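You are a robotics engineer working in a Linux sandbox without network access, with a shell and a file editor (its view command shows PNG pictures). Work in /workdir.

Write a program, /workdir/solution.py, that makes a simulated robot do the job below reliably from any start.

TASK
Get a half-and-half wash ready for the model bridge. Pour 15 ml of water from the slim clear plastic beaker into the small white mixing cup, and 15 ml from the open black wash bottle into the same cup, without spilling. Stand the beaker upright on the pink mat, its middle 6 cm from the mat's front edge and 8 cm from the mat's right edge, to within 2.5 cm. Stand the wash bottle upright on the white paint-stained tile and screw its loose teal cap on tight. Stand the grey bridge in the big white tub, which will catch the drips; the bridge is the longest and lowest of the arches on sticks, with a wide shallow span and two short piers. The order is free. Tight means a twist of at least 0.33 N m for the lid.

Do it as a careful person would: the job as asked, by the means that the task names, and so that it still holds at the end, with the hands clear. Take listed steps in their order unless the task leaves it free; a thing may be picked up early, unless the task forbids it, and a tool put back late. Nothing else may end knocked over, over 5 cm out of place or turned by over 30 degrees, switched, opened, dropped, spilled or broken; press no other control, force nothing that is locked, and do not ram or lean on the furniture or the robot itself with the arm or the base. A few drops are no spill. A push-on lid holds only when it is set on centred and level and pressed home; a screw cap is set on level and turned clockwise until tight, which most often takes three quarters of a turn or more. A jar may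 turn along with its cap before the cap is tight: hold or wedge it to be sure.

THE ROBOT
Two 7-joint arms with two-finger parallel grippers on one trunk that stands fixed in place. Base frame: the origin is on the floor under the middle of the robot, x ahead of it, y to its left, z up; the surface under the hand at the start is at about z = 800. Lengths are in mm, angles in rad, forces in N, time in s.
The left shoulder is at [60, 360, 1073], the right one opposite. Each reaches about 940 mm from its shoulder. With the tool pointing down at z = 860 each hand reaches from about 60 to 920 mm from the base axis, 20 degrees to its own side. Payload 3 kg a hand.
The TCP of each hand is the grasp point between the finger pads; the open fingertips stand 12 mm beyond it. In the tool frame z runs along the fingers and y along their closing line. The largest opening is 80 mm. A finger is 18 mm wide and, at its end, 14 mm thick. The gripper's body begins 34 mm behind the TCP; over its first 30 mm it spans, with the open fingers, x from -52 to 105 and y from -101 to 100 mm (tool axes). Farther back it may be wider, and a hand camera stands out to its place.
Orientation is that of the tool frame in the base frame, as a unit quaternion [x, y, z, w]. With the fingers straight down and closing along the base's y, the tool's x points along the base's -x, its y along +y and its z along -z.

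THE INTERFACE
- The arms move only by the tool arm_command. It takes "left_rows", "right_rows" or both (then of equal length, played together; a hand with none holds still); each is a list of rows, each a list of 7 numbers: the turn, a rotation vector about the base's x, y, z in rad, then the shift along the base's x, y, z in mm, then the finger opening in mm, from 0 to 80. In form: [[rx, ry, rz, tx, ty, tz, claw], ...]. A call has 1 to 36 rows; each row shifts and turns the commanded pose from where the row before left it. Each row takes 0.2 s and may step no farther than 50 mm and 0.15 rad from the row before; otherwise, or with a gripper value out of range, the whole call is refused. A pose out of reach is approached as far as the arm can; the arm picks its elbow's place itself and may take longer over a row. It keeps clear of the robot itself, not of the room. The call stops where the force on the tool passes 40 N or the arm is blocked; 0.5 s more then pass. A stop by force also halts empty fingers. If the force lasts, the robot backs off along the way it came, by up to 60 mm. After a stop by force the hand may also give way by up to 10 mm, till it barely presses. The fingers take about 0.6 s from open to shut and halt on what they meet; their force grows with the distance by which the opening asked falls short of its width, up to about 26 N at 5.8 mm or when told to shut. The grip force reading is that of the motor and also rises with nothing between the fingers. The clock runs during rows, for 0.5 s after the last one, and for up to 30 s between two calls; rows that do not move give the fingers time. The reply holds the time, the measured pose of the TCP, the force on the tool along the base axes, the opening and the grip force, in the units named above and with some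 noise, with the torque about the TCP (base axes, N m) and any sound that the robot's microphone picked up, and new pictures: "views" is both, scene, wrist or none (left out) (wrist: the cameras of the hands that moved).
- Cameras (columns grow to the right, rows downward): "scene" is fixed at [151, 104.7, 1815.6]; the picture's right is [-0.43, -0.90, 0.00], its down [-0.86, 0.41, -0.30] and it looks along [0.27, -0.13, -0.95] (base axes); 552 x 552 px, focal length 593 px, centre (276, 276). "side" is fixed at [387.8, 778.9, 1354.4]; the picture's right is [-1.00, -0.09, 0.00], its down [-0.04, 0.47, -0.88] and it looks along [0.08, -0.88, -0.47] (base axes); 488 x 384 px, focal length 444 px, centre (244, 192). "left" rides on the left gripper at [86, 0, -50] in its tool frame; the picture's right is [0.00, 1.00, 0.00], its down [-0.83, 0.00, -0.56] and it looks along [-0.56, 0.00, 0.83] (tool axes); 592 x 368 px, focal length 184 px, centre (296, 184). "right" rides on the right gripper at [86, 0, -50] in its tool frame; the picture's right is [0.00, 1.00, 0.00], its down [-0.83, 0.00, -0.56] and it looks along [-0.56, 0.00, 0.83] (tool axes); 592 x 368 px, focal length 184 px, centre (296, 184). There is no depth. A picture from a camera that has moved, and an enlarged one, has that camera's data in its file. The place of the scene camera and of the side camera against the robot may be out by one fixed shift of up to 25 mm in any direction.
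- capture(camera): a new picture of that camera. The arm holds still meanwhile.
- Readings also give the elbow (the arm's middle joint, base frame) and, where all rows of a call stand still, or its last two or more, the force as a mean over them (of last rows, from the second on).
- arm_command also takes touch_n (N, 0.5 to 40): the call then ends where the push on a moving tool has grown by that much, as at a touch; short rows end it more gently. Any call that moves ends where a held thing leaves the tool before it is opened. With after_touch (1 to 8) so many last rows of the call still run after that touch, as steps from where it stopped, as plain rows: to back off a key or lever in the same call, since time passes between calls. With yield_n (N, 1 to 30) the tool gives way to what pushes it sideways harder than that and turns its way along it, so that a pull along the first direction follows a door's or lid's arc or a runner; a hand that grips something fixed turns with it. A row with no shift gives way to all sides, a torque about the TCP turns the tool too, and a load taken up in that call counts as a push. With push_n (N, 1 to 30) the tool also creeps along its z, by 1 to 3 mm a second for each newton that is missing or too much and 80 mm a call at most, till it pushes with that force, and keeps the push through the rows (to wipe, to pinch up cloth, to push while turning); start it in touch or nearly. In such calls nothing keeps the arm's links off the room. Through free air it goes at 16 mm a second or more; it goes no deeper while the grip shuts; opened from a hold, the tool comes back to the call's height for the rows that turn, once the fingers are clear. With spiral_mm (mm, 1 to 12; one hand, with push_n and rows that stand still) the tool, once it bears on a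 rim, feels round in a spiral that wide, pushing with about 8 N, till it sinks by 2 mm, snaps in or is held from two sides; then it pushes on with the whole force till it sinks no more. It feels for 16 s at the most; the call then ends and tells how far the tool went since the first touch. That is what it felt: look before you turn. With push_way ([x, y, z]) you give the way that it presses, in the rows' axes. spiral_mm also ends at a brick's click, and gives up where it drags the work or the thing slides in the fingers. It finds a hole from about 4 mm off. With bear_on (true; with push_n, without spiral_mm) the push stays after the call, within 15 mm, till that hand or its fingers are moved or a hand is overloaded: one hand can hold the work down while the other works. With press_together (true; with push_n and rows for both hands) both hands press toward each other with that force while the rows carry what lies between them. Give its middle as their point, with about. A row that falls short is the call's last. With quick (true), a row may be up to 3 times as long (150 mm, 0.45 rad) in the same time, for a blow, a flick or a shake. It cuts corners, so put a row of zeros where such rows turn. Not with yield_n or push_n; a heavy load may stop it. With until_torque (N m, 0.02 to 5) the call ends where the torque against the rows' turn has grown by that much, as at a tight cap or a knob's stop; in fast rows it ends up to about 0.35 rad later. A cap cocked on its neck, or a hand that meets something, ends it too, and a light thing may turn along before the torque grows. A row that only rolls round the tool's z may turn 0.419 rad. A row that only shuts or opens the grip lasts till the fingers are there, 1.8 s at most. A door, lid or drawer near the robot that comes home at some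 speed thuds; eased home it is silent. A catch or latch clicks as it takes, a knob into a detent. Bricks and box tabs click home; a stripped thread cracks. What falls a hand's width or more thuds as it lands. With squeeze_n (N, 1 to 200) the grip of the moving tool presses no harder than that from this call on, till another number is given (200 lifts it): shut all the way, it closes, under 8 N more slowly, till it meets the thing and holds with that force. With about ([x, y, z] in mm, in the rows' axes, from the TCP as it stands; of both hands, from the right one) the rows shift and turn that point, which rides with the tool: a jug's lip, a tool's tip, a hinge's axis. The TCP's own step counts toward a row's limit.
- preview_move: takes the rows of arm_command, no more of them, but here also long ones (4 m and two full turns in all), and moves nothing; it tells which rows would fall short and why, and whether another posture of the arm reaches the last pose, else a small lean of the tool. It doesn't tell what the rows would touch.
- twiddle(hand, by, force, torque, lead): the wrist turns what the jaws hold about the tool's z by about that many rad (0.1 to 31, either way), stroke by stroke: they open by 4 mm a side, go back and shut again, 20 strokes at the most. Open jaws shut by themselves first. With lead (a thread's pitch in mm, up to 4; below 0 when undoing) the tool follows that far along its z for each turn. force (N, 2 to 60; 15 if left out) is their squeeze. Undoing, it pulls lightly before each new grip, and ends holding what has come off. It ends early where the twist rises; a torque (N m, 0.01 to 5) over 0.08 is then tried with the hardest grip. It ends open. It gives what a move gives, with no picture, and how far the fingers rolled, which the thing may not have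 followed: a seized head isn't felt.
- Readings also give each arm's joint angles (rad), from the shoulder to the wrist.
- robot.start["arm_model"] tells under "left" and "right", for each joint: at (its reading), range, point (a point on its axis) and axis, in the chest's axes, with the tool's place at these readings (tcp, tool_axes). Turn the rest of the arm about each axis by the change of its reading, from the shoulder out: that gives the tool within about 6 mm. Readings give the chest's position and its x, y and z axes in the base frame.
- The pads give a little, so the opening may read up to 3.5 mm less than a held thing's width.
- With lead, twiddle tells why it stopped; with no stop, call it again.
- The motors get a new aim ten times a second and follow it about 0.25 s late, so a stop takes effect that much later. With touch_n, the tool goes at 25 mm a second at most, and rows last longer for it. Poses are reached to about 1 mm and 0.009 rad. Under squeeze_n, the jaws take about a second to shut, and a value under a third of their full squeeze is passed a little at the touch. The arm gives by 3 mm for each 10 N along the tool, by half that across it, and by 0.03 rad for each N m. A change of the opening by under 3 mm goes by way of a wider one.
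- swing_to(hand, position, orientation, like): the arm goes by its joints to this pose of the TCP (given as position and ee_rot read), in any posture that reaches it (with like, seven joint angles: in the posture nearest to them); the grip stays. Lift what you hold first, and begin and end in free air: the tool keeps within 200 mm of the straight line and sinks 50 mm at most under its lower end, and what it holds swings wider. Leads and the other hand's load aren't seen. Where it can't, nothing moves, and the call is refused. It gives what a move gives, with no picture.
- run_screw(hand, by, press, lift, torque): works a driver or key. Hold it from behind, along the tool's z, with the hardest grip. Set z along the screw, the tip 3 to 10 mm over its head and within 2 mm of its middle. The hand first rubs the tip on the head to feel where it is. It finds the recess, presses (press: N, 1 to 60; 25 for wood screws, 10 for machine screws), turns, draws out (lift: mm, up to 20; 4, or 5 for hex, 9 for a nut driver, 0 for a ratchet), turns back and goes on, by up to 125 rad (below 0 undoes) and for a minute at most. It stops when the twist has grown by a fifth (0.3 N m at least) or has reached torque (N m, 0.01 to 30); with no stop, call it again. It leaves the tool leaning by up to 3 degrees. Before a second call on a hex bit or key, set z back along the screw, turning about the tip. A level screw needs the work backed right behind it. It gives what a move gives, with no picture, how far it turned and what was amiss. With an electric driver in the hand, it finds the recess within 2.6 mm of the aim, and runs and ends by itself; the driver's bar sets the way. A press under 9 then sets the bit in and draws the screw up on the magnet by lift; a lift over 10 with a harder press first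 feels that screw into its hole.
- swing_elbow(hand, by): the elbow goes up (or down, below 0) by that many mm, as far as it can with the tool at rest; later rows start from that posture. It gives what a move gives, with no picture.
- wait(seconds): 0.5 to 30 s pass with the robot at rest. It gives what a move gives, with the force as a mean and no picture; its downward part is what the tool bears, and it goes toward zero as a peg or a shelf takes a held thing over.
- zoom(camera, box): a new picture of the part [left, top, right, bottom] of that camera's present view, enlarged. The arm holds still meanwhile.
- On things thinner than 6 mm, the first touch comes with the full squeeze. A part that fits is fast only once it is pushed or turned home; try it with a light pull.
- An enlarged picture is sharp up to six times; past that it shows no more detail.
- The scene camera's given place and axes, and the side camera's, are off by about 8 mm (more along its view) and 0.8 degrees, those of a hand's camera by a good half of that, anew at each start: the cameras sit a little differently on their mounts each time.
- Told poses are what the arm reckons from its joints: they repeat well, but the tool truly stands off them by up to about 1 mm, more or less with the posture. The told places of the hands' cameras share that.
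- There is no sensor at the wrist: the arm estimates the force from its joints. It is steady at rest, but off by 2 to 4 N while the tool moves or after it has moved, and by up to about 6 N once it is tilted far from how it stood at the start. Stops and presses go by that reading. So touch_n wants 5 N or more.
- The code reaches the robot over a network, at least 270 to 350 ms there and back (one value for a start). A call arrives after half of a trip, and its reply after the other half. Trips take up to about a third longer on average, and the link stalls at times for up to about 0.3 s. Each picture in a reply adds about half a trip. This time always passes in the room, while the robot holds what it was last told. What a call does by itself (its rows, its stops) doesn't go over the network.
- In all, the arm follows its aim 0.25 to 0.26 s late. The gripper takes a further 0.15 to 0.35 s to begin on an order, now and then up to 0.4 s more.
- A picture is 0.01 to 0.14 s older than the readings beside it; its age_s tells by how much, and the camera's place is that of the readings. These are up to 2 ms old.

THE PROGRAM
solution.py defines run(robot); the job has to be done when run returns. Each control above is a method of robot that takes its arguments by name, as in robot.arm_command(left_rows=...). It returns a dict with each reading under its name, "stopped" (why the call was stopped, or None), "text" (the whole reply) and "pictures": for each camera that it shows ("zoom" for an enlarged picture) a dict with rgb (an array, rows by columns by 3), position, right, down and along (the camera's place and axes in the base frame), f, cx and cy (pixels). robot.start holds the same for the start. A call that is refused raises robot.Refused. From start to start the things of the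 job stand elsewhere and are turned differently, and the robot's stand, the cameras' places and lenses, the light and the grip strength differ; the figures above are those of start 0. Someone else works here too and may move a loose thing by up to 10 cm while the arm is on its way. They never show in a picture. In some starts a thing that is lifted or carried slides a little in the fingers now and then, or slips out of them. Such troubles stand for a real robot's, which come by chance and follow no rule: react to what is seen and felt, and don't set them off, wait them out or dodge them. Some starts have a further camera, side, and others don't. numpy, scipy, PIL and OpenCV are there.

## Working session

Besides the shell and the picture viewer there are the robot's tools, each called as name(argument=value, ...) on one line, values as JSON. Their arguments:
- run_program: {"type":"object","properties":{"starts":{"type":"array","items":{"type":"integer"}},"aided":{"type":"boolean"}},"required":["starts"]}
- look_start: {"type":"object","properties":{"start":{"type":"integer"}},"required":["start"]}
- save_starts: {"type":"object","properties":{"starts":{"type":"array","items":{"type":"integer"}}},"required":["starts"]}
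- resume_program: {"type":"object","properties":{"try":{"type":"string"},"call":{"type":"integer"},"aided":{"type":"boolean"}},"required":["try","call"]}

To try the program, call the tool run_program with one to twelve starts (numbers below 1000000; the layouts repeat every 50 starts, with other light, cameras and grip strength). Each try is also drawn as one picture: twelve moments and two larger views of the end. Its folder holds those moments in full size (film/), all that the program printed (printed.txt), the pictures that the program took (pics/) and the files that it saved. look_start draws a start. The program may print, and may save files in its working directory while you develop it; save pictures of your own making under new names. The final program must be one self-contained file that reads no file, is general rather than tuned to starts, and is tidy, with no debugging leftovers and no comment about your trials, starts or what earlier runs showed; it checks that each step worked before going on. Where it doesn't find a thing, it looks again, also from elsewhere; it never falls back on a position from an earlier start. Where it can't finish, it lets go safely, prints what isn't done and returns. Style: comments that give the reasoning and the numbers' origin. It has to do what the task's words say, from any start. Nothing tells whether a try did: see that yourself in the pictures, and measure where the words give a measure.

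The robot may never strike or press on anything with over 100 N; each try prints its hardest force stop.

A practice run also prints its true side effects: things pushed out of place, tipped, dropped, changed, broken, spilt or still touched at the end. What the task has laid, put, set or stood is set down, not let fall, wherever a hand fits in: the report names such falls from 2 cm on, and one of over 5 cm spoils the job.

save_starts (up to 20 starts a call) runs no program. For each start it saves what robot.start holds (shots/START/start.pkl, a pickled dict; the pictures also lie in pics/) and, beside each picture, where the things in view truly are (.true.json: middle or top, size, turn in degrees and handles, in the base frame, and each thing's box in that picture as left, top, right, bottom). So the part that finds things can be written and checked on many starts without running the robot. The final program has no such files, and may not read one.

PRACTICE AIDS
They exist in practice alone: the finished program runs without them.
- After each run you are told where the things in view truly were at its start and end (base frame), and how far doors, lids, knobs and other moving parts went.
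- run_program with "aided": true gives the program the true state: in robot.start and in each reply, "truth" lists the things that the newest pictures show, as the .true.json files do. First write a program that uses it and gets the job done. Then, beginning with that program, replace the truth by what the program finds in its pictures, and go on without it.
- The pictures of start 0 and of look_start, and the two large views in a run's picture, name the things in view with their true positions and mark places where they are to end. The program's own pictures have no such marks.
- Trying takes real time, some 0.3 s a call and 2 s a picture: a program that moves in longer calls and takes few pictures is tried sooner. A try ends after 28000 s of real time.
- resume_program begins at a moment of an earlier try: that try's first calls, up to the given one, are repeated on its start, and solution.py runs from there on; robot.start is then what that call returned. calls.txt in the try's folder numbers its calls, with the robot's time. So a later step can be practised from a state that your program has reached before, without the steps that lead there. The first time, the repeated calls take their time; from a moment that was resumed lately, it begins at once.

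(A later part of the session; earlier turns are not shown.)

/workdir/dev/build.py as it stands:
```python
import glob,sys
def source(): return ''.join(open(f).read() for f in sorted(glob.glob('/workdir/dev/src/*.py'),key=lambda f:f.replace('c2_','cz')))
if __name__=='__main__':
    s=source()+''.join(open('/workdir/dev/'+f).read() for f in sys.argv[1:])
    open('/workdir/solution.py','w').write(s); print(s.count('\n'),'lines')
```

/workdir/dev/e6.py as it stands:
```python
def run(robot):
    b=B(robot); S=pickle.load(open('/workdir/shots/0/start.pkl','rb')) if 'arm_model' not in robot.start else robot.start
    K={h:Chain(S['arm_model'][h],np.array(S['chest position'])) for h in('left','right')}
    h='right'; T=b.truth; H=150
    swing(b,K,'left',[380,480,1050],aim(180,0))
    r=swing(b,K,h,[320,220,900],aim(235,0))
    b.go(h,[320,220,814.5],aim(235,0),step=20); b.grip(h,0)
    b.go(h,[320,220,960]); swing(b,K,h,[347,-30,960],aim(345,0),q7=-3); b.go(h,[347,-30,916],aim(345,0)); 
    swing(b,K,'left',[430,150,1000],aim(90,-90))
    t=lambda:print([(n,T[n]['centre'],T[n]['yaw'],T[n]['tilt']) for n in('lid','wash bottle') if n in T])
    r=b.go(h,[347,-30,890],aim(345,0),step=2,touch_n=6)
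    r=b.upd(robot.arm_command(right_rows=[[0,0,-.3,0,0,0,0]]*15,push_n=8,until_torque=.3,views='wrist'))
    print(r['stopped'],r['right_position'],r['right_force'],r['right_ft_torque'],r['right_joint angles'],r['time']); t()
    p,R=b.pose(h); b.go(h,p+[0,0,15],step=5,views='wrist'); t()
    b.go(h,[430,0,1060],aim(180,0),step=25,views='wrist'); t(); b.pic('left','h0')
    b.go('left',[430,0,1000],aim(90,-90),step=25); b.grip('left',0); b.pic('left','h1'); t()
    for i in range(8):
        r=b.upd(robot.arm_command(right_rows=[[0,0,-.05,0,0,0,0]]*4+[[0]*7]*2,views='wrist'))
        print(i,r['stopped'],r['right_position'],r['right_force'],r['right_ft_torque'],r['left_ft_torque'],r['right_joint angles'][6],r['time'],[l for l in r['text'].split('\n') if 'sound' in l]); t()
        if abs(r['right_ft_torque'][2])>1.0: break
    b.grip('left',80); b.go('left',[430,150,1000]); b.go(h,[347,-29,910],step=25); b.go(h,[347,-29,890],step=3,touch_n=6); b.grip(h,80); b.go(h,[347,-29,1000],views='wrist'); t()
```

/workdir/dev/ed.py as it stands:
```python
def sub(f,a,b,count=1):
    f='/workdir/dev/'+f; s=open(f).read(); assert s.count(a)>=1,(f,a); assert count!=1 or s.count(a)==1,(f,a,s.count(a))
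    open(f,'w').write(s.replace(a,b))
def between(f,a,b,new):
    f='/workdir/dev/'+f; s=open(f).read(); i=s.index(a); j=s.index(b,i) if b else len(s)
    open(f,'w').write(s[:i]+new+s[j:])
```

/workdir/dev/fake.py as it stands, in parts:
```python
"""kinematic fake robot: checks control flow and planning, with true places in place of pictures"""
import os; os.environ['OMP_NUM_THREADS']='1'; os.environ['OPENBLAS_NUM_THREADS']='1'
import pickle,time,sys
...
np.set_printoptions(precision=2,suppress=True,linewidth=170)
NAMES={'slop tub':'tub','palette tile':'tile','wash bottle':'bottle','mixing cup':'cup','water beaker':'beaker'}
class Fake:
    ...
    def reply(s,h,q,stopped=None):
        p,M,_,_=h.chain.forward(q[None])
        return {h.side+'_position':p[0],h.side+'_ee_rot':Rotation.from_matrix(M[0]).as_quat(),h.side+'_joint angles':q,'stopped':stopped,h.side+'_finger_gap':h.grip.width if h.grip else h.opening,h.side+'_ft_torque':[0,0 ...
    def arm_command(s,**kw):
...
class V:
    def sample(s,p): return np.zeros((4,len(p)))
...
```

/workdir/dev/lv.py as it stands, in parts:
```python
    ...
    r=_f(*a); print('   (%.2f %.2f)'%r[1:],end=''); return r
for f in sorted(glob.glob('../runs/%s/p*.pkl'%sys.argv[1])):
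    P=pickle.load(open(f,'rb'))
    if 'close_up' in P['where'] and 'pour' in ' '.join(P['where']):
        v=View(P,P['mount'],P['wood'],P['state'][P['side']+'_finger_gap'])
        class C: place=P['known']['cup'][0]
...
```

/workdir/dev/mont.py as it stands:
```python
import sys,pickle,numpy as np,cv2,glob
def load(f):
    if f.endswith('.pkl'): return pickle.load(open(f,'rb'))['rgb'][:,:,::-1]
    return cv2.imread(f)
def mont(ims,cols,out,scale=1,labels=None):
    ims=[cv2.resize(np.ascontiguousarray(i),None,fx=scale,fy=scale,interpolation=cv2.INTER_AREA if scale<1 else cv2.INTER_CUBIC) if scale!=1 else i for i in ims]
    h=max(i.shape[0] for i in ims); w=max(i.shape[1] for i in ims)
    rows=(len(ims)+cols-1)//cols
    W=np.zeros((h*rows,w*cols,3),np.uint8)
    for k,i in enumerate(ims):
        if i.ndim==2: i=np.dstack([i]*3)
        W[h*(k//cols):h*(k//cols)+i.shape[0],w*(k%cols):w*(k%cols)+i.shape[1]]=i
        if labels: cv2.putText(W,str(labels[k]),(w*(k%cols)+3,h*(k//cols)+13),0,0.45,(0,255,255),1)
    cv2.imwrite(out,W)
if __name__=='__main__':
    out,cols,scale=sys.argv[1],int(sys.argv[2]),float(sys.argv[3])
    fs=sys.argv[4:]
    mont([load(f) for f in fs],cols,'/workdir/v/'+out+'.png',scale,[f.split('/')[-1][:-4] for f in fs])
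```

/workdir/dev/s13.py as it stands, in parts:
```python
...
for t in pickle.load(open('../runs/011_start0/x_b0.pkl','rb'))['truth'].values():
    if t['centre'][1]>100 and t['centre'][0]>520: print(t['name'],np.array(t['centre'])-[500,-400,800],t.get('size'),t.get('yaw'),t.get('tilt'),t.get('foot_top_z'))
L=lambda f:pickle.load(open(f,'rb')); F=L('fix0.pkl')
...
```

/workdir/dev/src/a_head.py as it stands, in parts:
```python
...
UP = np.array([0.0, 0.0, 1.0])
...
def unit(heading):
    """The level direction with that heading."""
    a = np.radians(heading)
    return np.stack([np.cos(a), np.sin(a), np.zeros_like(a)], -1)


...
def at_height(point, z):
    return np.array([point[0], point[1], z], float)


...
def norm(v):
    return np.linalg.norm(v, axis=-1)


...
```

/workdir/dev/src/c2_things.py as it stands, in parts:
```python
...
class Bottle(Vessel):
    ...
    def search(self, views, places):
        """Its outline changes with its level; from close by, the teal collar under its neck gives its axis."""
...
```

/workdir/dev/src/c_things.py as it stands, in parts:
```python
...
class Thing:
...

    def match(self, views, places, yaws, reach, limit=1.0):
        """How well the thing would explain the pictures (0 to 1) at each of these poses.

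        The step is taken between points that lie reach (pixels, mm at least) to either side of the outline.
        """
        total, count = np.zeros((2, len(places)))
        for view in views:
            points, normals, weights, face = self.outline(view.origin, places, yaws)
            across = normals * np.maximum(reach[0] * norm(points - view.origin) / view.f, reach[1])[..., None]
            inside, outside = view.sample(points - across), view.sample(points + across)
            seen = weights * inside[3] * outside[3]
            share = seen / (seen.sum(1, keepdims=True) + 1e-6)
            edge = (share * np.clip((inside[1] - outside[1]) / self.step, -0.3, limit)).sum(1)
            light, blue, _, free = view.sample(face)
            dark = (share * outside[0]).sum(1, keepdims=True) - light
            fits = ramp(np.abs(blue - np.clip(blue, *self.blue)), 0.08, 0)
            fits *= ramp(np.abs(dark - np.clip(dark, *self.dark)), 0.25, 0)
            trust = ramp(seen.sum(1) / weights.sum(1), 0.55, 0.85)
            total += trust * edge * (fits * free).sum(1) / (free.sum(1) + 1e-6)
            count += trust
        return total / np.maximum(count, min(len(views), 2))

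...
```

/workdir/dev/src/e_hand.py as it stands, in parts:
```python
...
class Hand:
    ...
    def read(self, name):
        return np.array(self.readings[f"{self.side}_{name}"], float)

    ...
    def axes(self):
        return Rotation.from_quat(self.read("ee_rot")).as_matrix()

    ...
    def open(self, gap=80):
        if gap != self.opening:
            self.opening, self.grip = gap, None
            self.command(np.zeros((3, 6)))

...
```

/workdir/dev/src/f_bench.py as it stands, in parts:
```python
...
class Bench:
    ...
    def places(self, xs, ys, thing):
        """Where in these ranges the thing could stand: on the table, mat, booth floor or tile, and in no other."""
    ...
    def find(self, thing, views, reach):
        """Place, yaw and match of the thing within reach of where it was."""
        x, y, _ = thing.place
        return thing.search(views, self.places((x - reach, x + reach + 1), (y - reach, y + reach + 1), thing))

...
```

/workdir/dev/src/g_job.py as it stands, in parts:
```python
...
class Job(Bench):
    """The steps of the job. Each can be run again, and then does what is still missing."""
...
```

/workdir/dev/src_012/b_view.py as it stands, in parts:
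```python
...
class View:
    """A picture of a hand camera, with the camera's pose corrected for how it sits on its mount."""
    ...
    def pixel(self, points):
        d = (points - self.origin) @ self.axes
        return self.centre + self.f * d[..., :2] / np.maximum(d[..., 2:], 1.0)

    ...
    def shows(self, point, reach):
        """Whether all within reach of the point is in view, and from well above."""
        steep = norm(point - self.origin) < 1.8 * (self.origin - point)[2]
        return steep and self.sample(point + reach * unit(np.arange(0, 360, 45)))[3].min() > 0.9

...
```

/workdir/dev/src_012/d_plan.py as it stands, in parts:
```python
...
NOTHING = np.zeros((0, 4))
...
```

View /workdir/v/a.png

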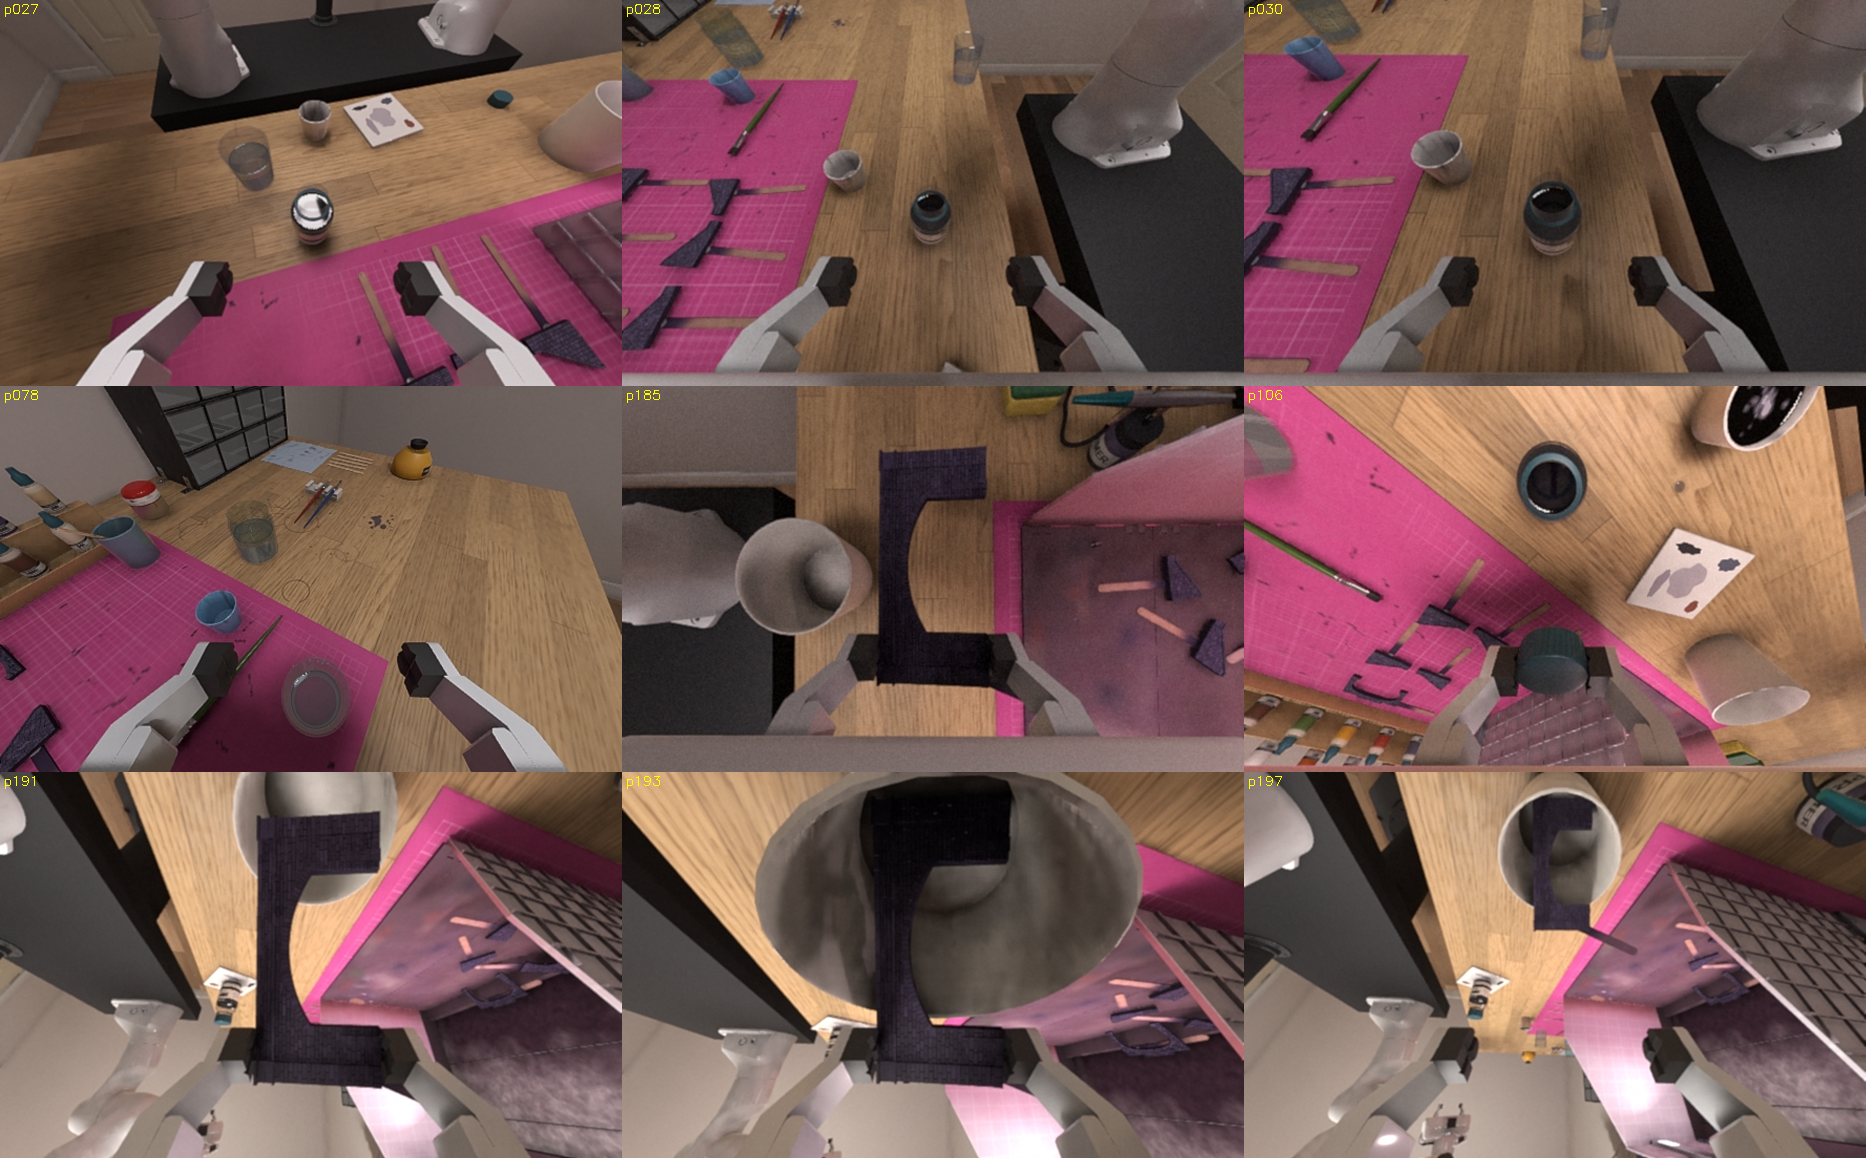

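```bash
cd /workdir/dev; cat > ev.py <<'E'
"""ev.py glob things [patch.py] : single-view and survey detection statistics against the truth"""
import os; os.environ['OMP_NUM_THREADS']='1'; os.environ['OPENBLAS_NUM_THREADS']='1'
import pickle,glob,sys
from build import source
exec(source())
np.set_printoptions(precision=1,suppress=True,linewidth=170)
NAMES={'slop tub':'tub','palette tile':'tile','wash bottle':'bottle','mixing cup':'cup','water beaker':'beaker','lid':'cap'}
class R: start=pickle.load(open('/workdir/shots/0/start.pkl','rb'))
patch=lambda J:None
if len(sys.argv)>3: exec(open(sys.argv[3]).read())
want=sys.argv[2].split(','); out={}
def job(P,filled,corner):
    J=Job(R); patch(J); J.room=type('r',(),dict(corner=corner))
    for n,t in P['truth'].items():
        if n in NAMES and t['tilt']<8 and t['foot_top_z'][0]<812: getattr(J,NAMES[n]).place=at_height(t['centre'],max(800,t['foot_top_z'][0]))
    T=P['truth']
    if 'lid' in T and T['lid']['centre'][2]>860 and norm(np.array(T['lid']['centre'][:2])-T['wash bottle']['centre'][:2])<6:
        J.closed.place=J.bottle.place; J.loose=[J.tub,J.tile,J.closed,J.cup,J.beaker]
    if filled: J.cup.blue,J.cup.dark=(0.2,2),(-.5,5)
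    return J
def test(J,t,views,reach,tag,kind):
    true=t.place; t.place=true+[1.3,1.7,0]
    p,_,m=J.find(t,views,8); x,y,_=true
    pl=J.places((x-reach,x+reach),(y-reach,y+reach),t) if reach else J.places(J.room.corner[0]+np.array([-270,130]),J.room.corner[1]+np.array([-300,1100]),t)
    t.place=true
    q,_,f=t.search(views,pl[norm((pl-true)[:,:2])>t.radius+10])
    out.setdefault((t.name,kind),[]).append((m,99 if p is None else norm((p-true)[:2]),f,tag))
for d in sorted(glob.glob('../runs/'+sys.argv[1])):
    S=pickle.load(open(sorted(glob.glob(d+'/state*.pkl'))[-1],'rb')); filled=False; sv=[]; ns=0
    for f in sorted(glob.glob(d+'/p*.pkl')):
        P=pickle.load(open(f,'rb')); s=P['side']; H=S['hands'][s=='right']; st=P['state']; tag=d.split('start')[1]+'/'+f[-7:-4]
        load=P['grip'][4] if P['grip'] else NOTHING
        v=View(P,H['mount'],H['wood'],st[s+'_finger_gap'],list(zip(st[s+'_position']+load[:,:3]@Rotation.from_quat(st[s+'_ee_rot']).as_matrix().T,load[:,3]-3)))
        if 'close_up' in P['where']: filled=True; continue
        if 'tour' in P['where']:
            sv.append(v)
            if len(sv)==8:
                J=job(P,filled,S['corner']); ns+=1
                for t in J.loose:
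                    if t.place is not None and t.name.split()[0] in want and ns<4: test(J,t,sv,0,tag,'survey')
                sv=[]
        elif 'survey' not in P['where']:
            J=job(P,filled,S['corner'])
            for t in J.loose:
                if t.place is not None and t.name.split()[0] in want and v.shows(t.place+t.height*UP,t.radius): test(J,t,[v],124,tag,'near' if norm(v.origin-t.place)<260 else 'far')
for k,r in sorted(out.items()):
    m,e,f,tag=map(np.array,zip(*r)); eg=np.where(m>.6,e,0)
    print('%-14s %-6s n%3d m %.2f e %.1f'%(*k,len(m),np.median(m),np.median(e)),'| low',*['%s:%.2f'%(tag[i],m[i]) for i in m.argsort()[:3]],'| err',*['%s:%.1f'%(tag[i],eg[i]) for i in eg.argsort()[:-3:-1]],'| false',*['%s:%.2f'%(tag[i],f[i]) for i in f.argsort()[:-3:-1]])
E
time (python3 ev.py '01[25]*' tub,tile,cap,capped > /tmp/e1 & python3 ev.py '01[25]*' bottle,cup,beaker > /tmp/e2; wait); cat /tmp/e1 /tmp/e2
```

```text
cap            far    n  2 m 0.76 e 2.9 | low 103/027:0.74 103/035:0.78 | err 103/035:2.9 103/027:2.9 | false 103/035:0.00 103/027:0.00
cap            near   n 15 m 1.00 e 0.7 | low 103/029:0.75 103/087:0.90 103/085:1.00 | err 103/029:3.1 103/087:1.8 | false 135/125:0.00 135/123:0.00
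cap            survey n 10 m 0.95 e 1.1 | low 122/051:0.84 0/023:0.92 135/048:0.92 | err 103/023:1.7 111/100:1.6 | false 135/073:0.00 135/048:0.00
capped bottle  far    n  2 m 0.68 e 1.6 | low 135/168:0.67 111/152:0.69 | err 111/152:1.7 135/168:1.5 | false 135/168:0.00 111/152:0.00
capped bottle  near   n  1 m 0.80 e 3.4 | low 122/156:0.80 | err 122/156:3.4 | false 122/156:0.00
capped bottle  survey n  1 m 0.89 e 1.7 | low 111/214:0.89 | err 111/214:1.7 | false 111/214:0.35
tile           far    n 22 m 1.00 e 1.2 | low 135/168:0.65 122/156:0.70 111/152:0.78 | err 7/091:1.8 7/031:1.7 | false 135/027:0.15 135/102:0.14
tile           near   n  3 m 1.00 e 0.6 | low 0/105:1.00 103/099:1.00 122/112:1.00 | err 122/112:1.5 103/099:0.6 | false 122/112:0.02 0/105:0.01
tile           survey n 14 m 1.00 e 0.5 | low 111/214:0.77 103/164:0.94 0/023:0.95 | err 111/023:1.6 111/100:1.6 | false 111/214:0.14 7/023:0.13
tub            far    n 12 m 0.54 e 0.8 | low 111/185:0.31 122/197:0.39 111/273:0.41 | err 7/194:0.7 122/189:0.6 | false 111/185:0.27 111/228:0.23
tub            survey n 14 m 0.86 e 0.7 | low 111/023:0.64 111/100:0.67 111/214:0.81 | err 111/214:1.6 7/186:1.2 | false 103/164:0.24 7/186:0.22
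beaker         far    n  5 m 0.98 e 2.3 | low 122/103:0.90 135/077:0.97 135/052:0.98 | err 122/103:4.1 135/027:2.7 | false 135/052:0.23 135/102:0.22
beaker         near   n 14 m 0.90 e 0.8 | low 7/056:0.83 103/076:0.84 0/053:0.85 | err 0/053:1.2 103/055:1.2 | false 122/082:0.52 111/059:0.44
beaker         survey n 14 m 0.96 e 0.9 | low 7/023:0.36 103/137:0.60 103/164:0.69 | err 111/100:1.9 111/023:1.2 | false 122/051:0.52 7/186:0.46
bottle         far    n  5 m 0.52 e 1.2 | low 135/117:0.00 7/077:0.35 0/074:0.52 | err 111/027:1.8 135/107:0.7 | false 135/107:0.19 0/074:0.17
bottle         near   n 27 m 0.65 e 0.9 | low 135/027:0.17 135/052:0.17 135/102:0.17 | err 0/027:2.1 122/056:1.8 | false 0/029:0.21 135/109:0.14
bottle         survey n 12 m 0.61 e 1.5 | low 103/164:0.41 7/023:0.48 103/137:0.49 | err 122/051:3.3 0/023:2.5 | false 135/073:0.36 103/164:0.30
cup            far    n 15 m 0.94 e 1.1 | low 135/027:0.46 135/077:0.49 135/102:0.51 | err 122/028:1.5 122/056:1.4 | false 0/123:0.61 7/077:0.50
cup            near   n 33 m 0.94 e 0.8 | low 135/109:0.81 0/088:0.83 7/090:0.84 | err 7/091:1.7 122/030:1.3 | false 0/055:0.43 7/091:0.43
cup            survey n 14 m 0.93 e 0.7 | low 111/100:0.83 111/214:0.83 0/023:0.84 | err 111/023:1.0 111/100:1.0 | false 103/164:0.64 111/214:0.60
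real	0m37.097s
user	0m53.492s
sys	0m2.855s
```

```bash
cd /workdir/dev; python3 - <<'E'
from ed import *
sub('src/c_things.py','np.clip((inside[1] - outside[1]) / self.step, -0.3, limit)','np.clip(self.contrast(*(inside - outside)[:2]), -0.3, limit)')
sub('src/c_things.py','''    def match(self''','''    def contrast(self, lighter, bluer):
        """How much a step from outside to inside looks like the thing's outline; 1 is as expected."""
        return bluer / self.step

    def match(self''')
E
for v in 1 2 3 4; do cat > /tmp/p$v.py <<E
v=$v
def patch(J):
    b=J.bottle; b.low,b.high=(22,44),(21,56)
    if v==1: b.contrast=lambda l,u:-l/.5; b.blue,b.dark=(0.2,1.4),(-2,3)
    if v==2: b.contrast=lambda l,u:np.maximum(-l/.6,u/.35); b.blue,b.dark=(0.55,1.5),(-2,3); b.core=15.5*unit(np.arange(0,360,30))+73.5*UP
    if v==3: b.contrast=lambda l,u:-l/.5; b.blue,b.dark=(0.42,1.5),(-2,3); b.core=15.5*unit(np.arange(0,360,30))+73.5*UP
    if v==4: b.contrast=lambda l,u:-l/.5; b.blue,b.dark=(0.3,1.5),(-2,3); b.core=15.5*unit(np.arange(0,360,30))+73.5*UP
    J.tub.contrast=lambda l,u:np.maximum(np.abs(l)/(.2+.1*v),u/.2)
E
done; for v in 1 3; do python3 ev.py '01[25]*' bottle,tub /tmp/p$v.py > /tmp/e1 & python3 ev.py '01[25]*' bottle,tub /tmp/p$((v+1)).py > /tmp/e2; wait; cat /tmp/e1; echo; cat /tmp/e2; echo; done; cat > crop.py <<'E'
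import pickle,sys
from build import source
exec(source())
from mont import mont
name=sys.argv[1]; ims=[]; import glob
for tag in sys.argv[2:]:
    s,n=tag.split('/'); d=sorted(glob.glob('../runs/*_start%s/p%s.pkl'%(s,n)))[-1]; P=pickle.load(open(d,'rb'))
    H=pickle.load(open(sorted(glob.glob(d[:-8]+'state*.pkl'))[-1],'rb'))['hands'][P['side']=='right']
    v=View(P,H['mount'],H['wood']); t=[x for k,x in P['truth'].items() if name in k][0]; c=np.array(t['centre']); u=v.pixel(c); r=max(t['size'])*.75*v.f/((c-v.origin)@v.axes[:,2])
    g=np.linspace(-r,r,230); uv=(u+np.stack(np.meshgrid(g,g),-1)).astype(np.float32); v.sample(c[None])
    b=np.uint8(np.clip(cv2.remap(v._maps,uv,None,cv2.INTER_LINEAR)[...,1]/1.2,0,1)*255)
    ims.append(np.vstack([cv2.remap(P['rgb'],uv,None,cv2.INTER_CUBIC)[:,:,::-1],cv2.applyColorMap(b,cv2.COLORMAP_TURBO)]))
mont(ims,8,'../v/c.png',1,sys.argv[2:])
E
python3 crop.py "wash bottle" 135/027 122/028 122/030 135/117 7/077 0/074 0/027 103/106
```

```text
Traceback (most recent call last):
  File "/workdir/dev/ev.py", line 40, in <module>
    if t.place is not None and t.name.split()[0] in want and ns<4: test(J,t,sv,0,tag,'survey')
                                                                   ~~~~^^^^^^^^^^^^^^^^^^^^^^^
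  File "/workdir/dev/ev.py", line 23, in test
    p,_,m=J.find(t,views,8); x,y,_=true
          ~~~~~~^^^^^^^^^^^
  File "<string>", line 931, in find
  File "<string>", line 268, in search
  File "<string>", line 252, in match
  File "<string>", line 8, in <lambda>
TypeError: unsupported operand type(s) for *: 'float' and 'View'
Traceback (most recent call last):
  File "/workdir/dev/ev.py", line 40, in <module>
    if t.place is not None and t.name.split()[0] in want and ns<4: test(J,t,sv,0,tag,'survey')
                                                                   ~~~~^^^^^^^^^^^^^^^^^^^^^^^
  File "/workdir/dev/ev.py", line 23, in test
    p,_,m=J.find(t,views,8); x,y,_=true
          ~~~~~~^^^^^^^^^^^
  File "<string>", line 931, in find
  File "<string>", line 268, in search
  File "<string>", line 252, in match
  File "<string>", line 8, in <lambda>
TypeError: unsupported operand type(s) for *: 'float' and 'View'
Traceback (most recent call last):
  File "/workdir/dev/ev.py", line 40, in <module>
    if t.place is not None and t.name.split()[0] in want and ns<4: test(J,t,sv,0,tag,'survey')
                                                                   ~~~~^^^^^^^^^^^^^^^^^^^^^^^
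  File "/workdir/dev/ev.py", line 23, in test
    p,_,m=J.find(t,views,8); x,y,_=true
          ~~~~~~^^^^^^^^^^^
  File "<string>", line 931, in find
  File "<string>", line 268, in search
  File "<string>", line 252, in match
  File "<string>", line 8, in <lambda>
TypeError: unsupported operand type(s) for *: 'float' and 'View'
Traceback (most recent call last):
  File "/workdir/dev/ev.py", line 40, in <module>
    if t.place is not None and t.name.split()[0] in want and ns<4: test(J,t,sv,0,tag,'survey')
                                                                   ~~~~^^^^^^^^^^^^^^^^^^^^^^^
  File "/workdir/dev/ev.py", line 23, in test
    p,_,m=J.find(t,views,8); x,y,_=true
          ~~~~~~^^^^^^^^^^^
  File "<string>", line 931, in find
  File "<string>", line 268, in search
  File "<string>", line 252, in match
  File "<string>", line 8, in <lambda>
TypeError: unsupported operand type(s) for *: 'float' and 'View'
```

View /workdir/v/c.png

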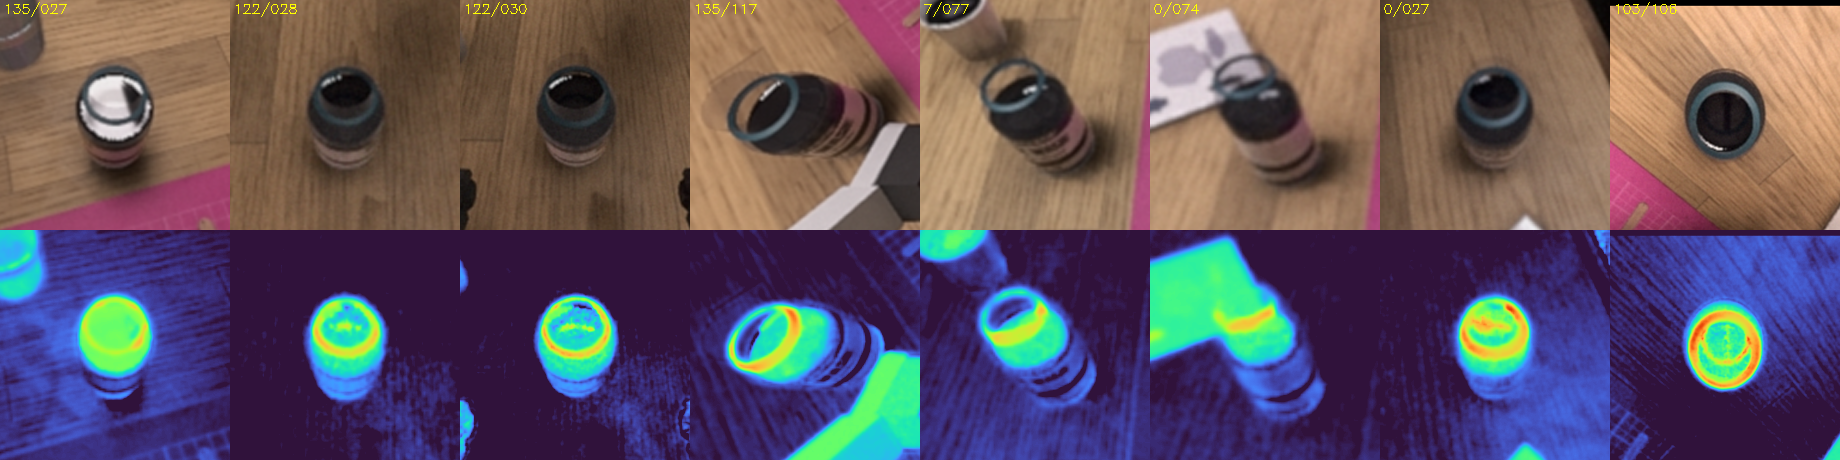

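```bash
cd /workdir/dev; for v in 1 2 3 4; do cat > /tmp/p$v.py <<E
VV=$v
def patch(J):
    b=J.bottle; b.low,b.high=(22,46),(21,57); v=VV; collar=15.5*unit(np.arange(0,360,30))+73.5*UP
    if v==1: b.contrast=lambda l,u:np.maximum(-l/.6,u/.3); b.blue,b.dark=(0.3,1.5),(-2,3); b.core=collar
    if v==2: b.contrast=lambda l,u:np.maximum(-l/.6,u/.3); b.blue,b.dark=(0.45,1.5),(-.2,3); b.core=collar
    if v==3: b.contrast=lambda l,u:np.maximum(-l/.6,u/.3); b.blue,b.dark=(0.38,1.5),(0.1,3); b.core=collar; b.high=(19,68)
    if v==4: b.contrast=lambda l,u:u/.22; b.blue,b.dark=(0.38,1.5),(0.1,3); b.core=collar
    J.tub.contrast=lambda l,u:np.maximum(np.abs(l)/(.2+.1*v),u/.2)
E
done; for v in 1 3; do python3 ev.py '01[25]*' bottle,tub /tmp/p$v.py > /tmp/e1 2>&1 & python3 ev.py '01[25]*' bottle,tub /tmp/p$((v+1)).py > /tmp/e2 2>&1; wait; tail -5 /tmp/e1; echo; tail -5 /tmp/e2; echo; done
```

```text
bottle         far    n  5 m 0.88 e 1.0 | low 135/117:0.26 135/107:0.84 7/077:0.88 | err 111/027:1.8 0/074:1.1 | false 7/077:0.56 0/074:0.53
bottle         near   n 27 m 0.99 e 0.9 | low 135/109:0.88 103/029:0.90 122/058:0.92 | err 0/027:2.1 122/028:1.7 | false 122/028:0.65 0/029:0.63
bottle         survey n 12 m 0.65 e 0.8 | low 7/023:0.00 111/023:0.00 103/164:0.54 | err 111/100:2.0 122/023:1.0 | false 103/164:0.59 0/023:0.53
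tub            far    n 12 m 0.85 e 2.1 | low 122/197:0.41 103/229:0.61 111/185:0.63 | err 103/229:4.4 111/318:3.2 | false 111/185:0.57 111/318:0.41
tub            survey n 14 m 0.96 e 0.6 | low 111/100:0.74 111/023:0.77 111/214:0.88 | err 122/023:2.9 122/051:2.9 | false 7/186:0.42 135/023:0.35

bottle         far    n  5 m 0.72 e 1.0 | low 135/117:0.21 135/107:0.59 7/077:0.72 | err 111/027:1.8 7/077:1.0 | false 135/107:0.28 111/027:0.23
bottle         near   n 27 m 0.97 e 0.9 | low 135/102:0.79 135/052:0.82 135/109:0.85 | err 0/027:2.1 122/028:1.7 | false 135/102:0.40 135/027:0.39
bottle         survey n 12 m 0.00 e 99.0 | low 7/023:0.00 111/100:0.00 111/023:0.00 | err 135/048:1.6 103/023:1.3 | false 0/023:0.54 135/048:0.46
tub            far    n 12 m 0.84 e 1.5 | low 122/197:0.46 103/229:0.55 111/185:0.60 | err 111/318:2.2 111/228:1.7 | false 111/185:0.42 111/273:0.40
tub            survey n 14 m 0.95 e 0.6 | low 111/100:0.73 111/023:0.76 0/023:0.87 | err 122/051:2.9 7/186:2.8 | false 7/186:0.39 135/023:0.34

bottle         far    n  5 m 0.60 e 0.9 | low 135/117:0.25 7/077:0.57 135/107:0.60 | err 111/027:1.8 0/074:0.9 | false 7/077:0.42 0/074:0.18
bottle         near   n 27 m 0.97 e 0.9 | low 135/109:0.54 103/029:0.62 103/027:0.71 | err 0/027:2.0 122/028:1.8 | false 0/027:0.54 135/130:0.53
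bottle         survey n 12 m 0.53 e 1.7 | low 7/023:0.00 111/100:0.00 111/023:0.00 | err 135/048:1.6 103/023:1.2 | false 122/051:0.43 0/023:0.41
tub            far    n 12 m 0.83 e 1.5 | low 122/197:0.46 103/229:0.55 111/185:0.58 | err 111/318:2.2 111/228:2.0 | false 111/185:0.42 111/273:0.38
tub            survey n 14 m 0.95 e 0.6 | low 111/100:0.73 111/023:0.75 0/023:0.86 | err 122/051:2.9 7/186:2.7 | false 7/186:0.36 135/023:0.31

bottle         far    n  5 m 0.42 e 0.9 | low 135/117:0.19 0/074:0.33 7/077:0.42 | err 135/117:0.0 135/107:0.0 | false 7/077:0.18 135/117:0.10
bottle         near   n 27 m 0.74 e 0.9 | low 0/062:0.47 103/029:0.54 122/028:0.58 | err 0/027:2.1 103/027:1.5 | false 135/130:0.60 0/029:0.40
bottle         survey n 12 m 0.44 e 3.3 | low 7/023:0.00 111/100:0.00 111/023:0.00 | err 0/023:1.1 135/073:0.0 | false 0/023:0.40 135/073:0.37
tub            far    n 12 m 0.82 e 0.7 | low 122/197:0.51 103/229:0.54 111/185:0.57 | err 111/318:2.4 111/228:2.1 | false 111/185:0.39 111/273:0.36
tub            survey n 14 m 0.94 e 0.6 | low 111/100:0.72 111/023:0.75 0/023:0.85 | err 122/051:2.8 7/186:2.6 | false 7/186:0.35 135/023:0.29
```

```bash
cd /workdir/dev; for v in 1 2 3 4; do cat > /tmp/p$v.py <<E
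VV=$v
def patch(J):
    b=J.bottle; b.low,b.high=(22,46),(21,57); v=VV; ring=lambda r,z:r*unit(np.arange(0,360,45))+z*UP
    b.contrast=lambda l,u:np.maximum(np.abs(l)/.6,u/.3); b.blue,b.dark=(0.27,1.5),(.35,3); b.core=ring(12.6,57)
    if v==2: b.core=ring(12,53)
    if v==3: b.contrast=lambda l,u:u/.2
    if v==4: b.high=(21.5,55); b.core=ring(12.9,55); b.low=(22,44); b.blue=(.3,1.5); b.contrast=lambda l,u:np.maximum(np.abs(l)/.8,u/.25)
    for t in (J.tub,J.cup,J.beaker,J.cap,J.closed,J.tile): t.contrast=lambda l,u,t=t:np.maximum(np.abs(l)/.8,u/t.step)
E
done; python3 ev.py '01[25]*' bottle,tub,cup,beaker,cap,capped /tmp/p4.py > /tmp/e4 2>&1 & for v in 1 2 3; do python3 ev.py '01[25]*' bottle /tmp/p$v.py 2>&1 | tail -4; echo; done; wait; cat /tmp/e4; python3 crop.py "beaker" 7/017 7/019 7/021 7/023 111/078 122/103 122/082 111/059
```

```text
bottle         far    n  5 m 0.90 e 0.9 | low 135/117:0.28 111/027:0.87 0/074:0.90 | err 111/027:1.9 7/077:0.9 | false 135/107:0.43 0/074:0.12
bottle         near   n 27 m 0.88 e 0.9 | low 135/027:0.35 135/052:0.35 135/102:0.36 | err 0/027:2.0 122/028:1.8 | false 0/029:0.56 0/027:0.54
bottle         survey n 12 m 0.93 e 0.7 | low 103/164:0.79 103/137:0.81 103/023:0.90 | err 111/100:2.3 111/023:1.6 | false 103/164:0.62 135/073:0.38

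bottle         far    n  5 m 0.87 e 1.0 | low 135/117:0.37 7/077:0.83 111/027:0.87 | err 111/027:1.9 0/074:1.4 | false 135/107:0.35 0/074:0.30
bottle         near   n 27 m 0.91 e 0.9 | low 135/102:0.32 135/052:0.33 135/027:0.37 | err 0/027:2.1 122/028:1.8 | false 0/027:0.53 0/029:0.53
bottle         survey n 12 m 0.94 e 0.9 | low 103/164:0.80 103/137:0.81 0/023:0.91 | err 111/100:1.8 103/023:1.7 | false 103/164:0.64 135/073:0.49

bottle         far    n  5 m 0.59 e 0.9 | low 135/117:0.20 7/077:0.56 0/074:0.59 | err 111/027:1.8 135/107:0.7 | false 135/107:0.39 0/074:0.13
bottle         near   n 27 m 0.87 e 0.9 | low 135/052:0.25 135/102:0.25 135/027:0.25 | err 0/027:2.1 122/028:1.8 | false 135/109:0.26 0/029:0.25
bottle         survey n 12 m 0.80 e 3.4 | low 103/164:0.64 111/100:0.66 103/023:0.67 | err 111/100:6.0 111/023:5.2 | false 103/164:0.55 135/073:0.39

beaker         far    n  5 m 0.98 e 2.3 | low 122/103:0.90 135/077:0.97 135/052:0.98 | err 122/103:4.1 135/052:2.3 | false 135/027:0.34 135/052:0.32
beaker         near   n 14 m 0.90 e 0.9 | low 103/076:0.82 7/056:0.83 0/053:0.85 | err 103/076:1.2 0/053:1.2 | false 122/082:0.69 111/057:0.56
beaker         survey n 14 m 0.96 e 0.9 | low 7/023:0.36 103/137:0.60 103/164:0.71 | err 111/100:1.8 111/023:1.2 | false 122/051:0.58 7/186:0.53
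bottle         far    n  5 m 0.92 e 1.9 | low 135/117:0.50 0/074:0.88 7/077:0.92 | err 0/074:2.8 111/027:1.9 | false 135/107:0.32 0/074:0.13
bottle         near   n 27 m 0.85 e 0.9 | low 135/052:0.36 135/027:0.36 135/102:0.37 | err 0/027:2.1 122/028:1.7 | false 0/029:0.54 0/027:0.49
bottle         survey n 12 m 0.94 e 0.9 | low 103/164:0.76 103/137:0.78 135/073:0.89 | err 111/100:1.9 122/023:1.7 | false 103/164:0.64 135/073:0.39
cap            far    n  2 m 1.00 e 0.8 | low 103/027:1.00 103/035:1.00 | err 103/035:1.1 103/027:0.4 | false 103/035:0.00 103/027:0.00
cap            near   n 15 m 1.00 e 0.5 | low 103/087:0.90 103/029:1.00 103/085:1.00 | err 103/087:1.9 111/106:1.1 | false 135/125:0.00 135/123:0.00
cap            survey n 10 m 1.00 e 0.7 | low 122/051:0.87 135/048:0.92 0/023:0.98 | err 111/023:1.7 111/100:1.6 | false 135/073:0.00 135/048:0.00
capped bottle  far    n  2 m 0.77 e 1.5 | low 135/168:0.76 111/152:0.78 | err 135/168:1.5 111/152:1.5 | false 135/168:0.00 111/152:0.00
capped bottle  near   n  1 m 0.85 e 1.8 | low 122/156:0.85 | err 122/156:1.8 | false 122/156:0.00
capped bottle  survey n  1 m 0.91 e 1.4 | low 111/214:0.91 | err 111/214:1.4 | false 111/214:0.39
cup            far    n 15 m 0.94 e 2.5 | low 135/027:0.54 135/052:0.57 135/102:0.57 | err 7/077:6.5 0/074:5.2 | false 0/123:0.65 7/077:0.54
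cup            near   n 33 m 0.96 e 0.8 | low 135/109:0.89 0/038:0.91 0/029:0.91 | err 7/091:2.9 7/090:2.9 | false 103/063:0.59 7/067:0.53
cup            survey n 14 m 0.97 e 1.0 | low 0/023:0.85 111/214:0.89 122/023:0.92 | err 103/137:4.3 103/164:4.0 | false 103/164:0.75 111/214:0.74
tub            far    n 12 m 0.79 e 0.7 | low 122/197:0.51 103/229:0.54 111/185:0.54 | err 111/318:2.4 111/228:2.1 | false 111/185:0.36 111/228:0.34
tub            survey n 14 m 0.90 e 0.7 | low 111/100:0.71 111/023:0.74 0/023:0.85 | err 122/051:1.2 111/100:1.2 | false 7/186:0.33 103/164:0.28
```

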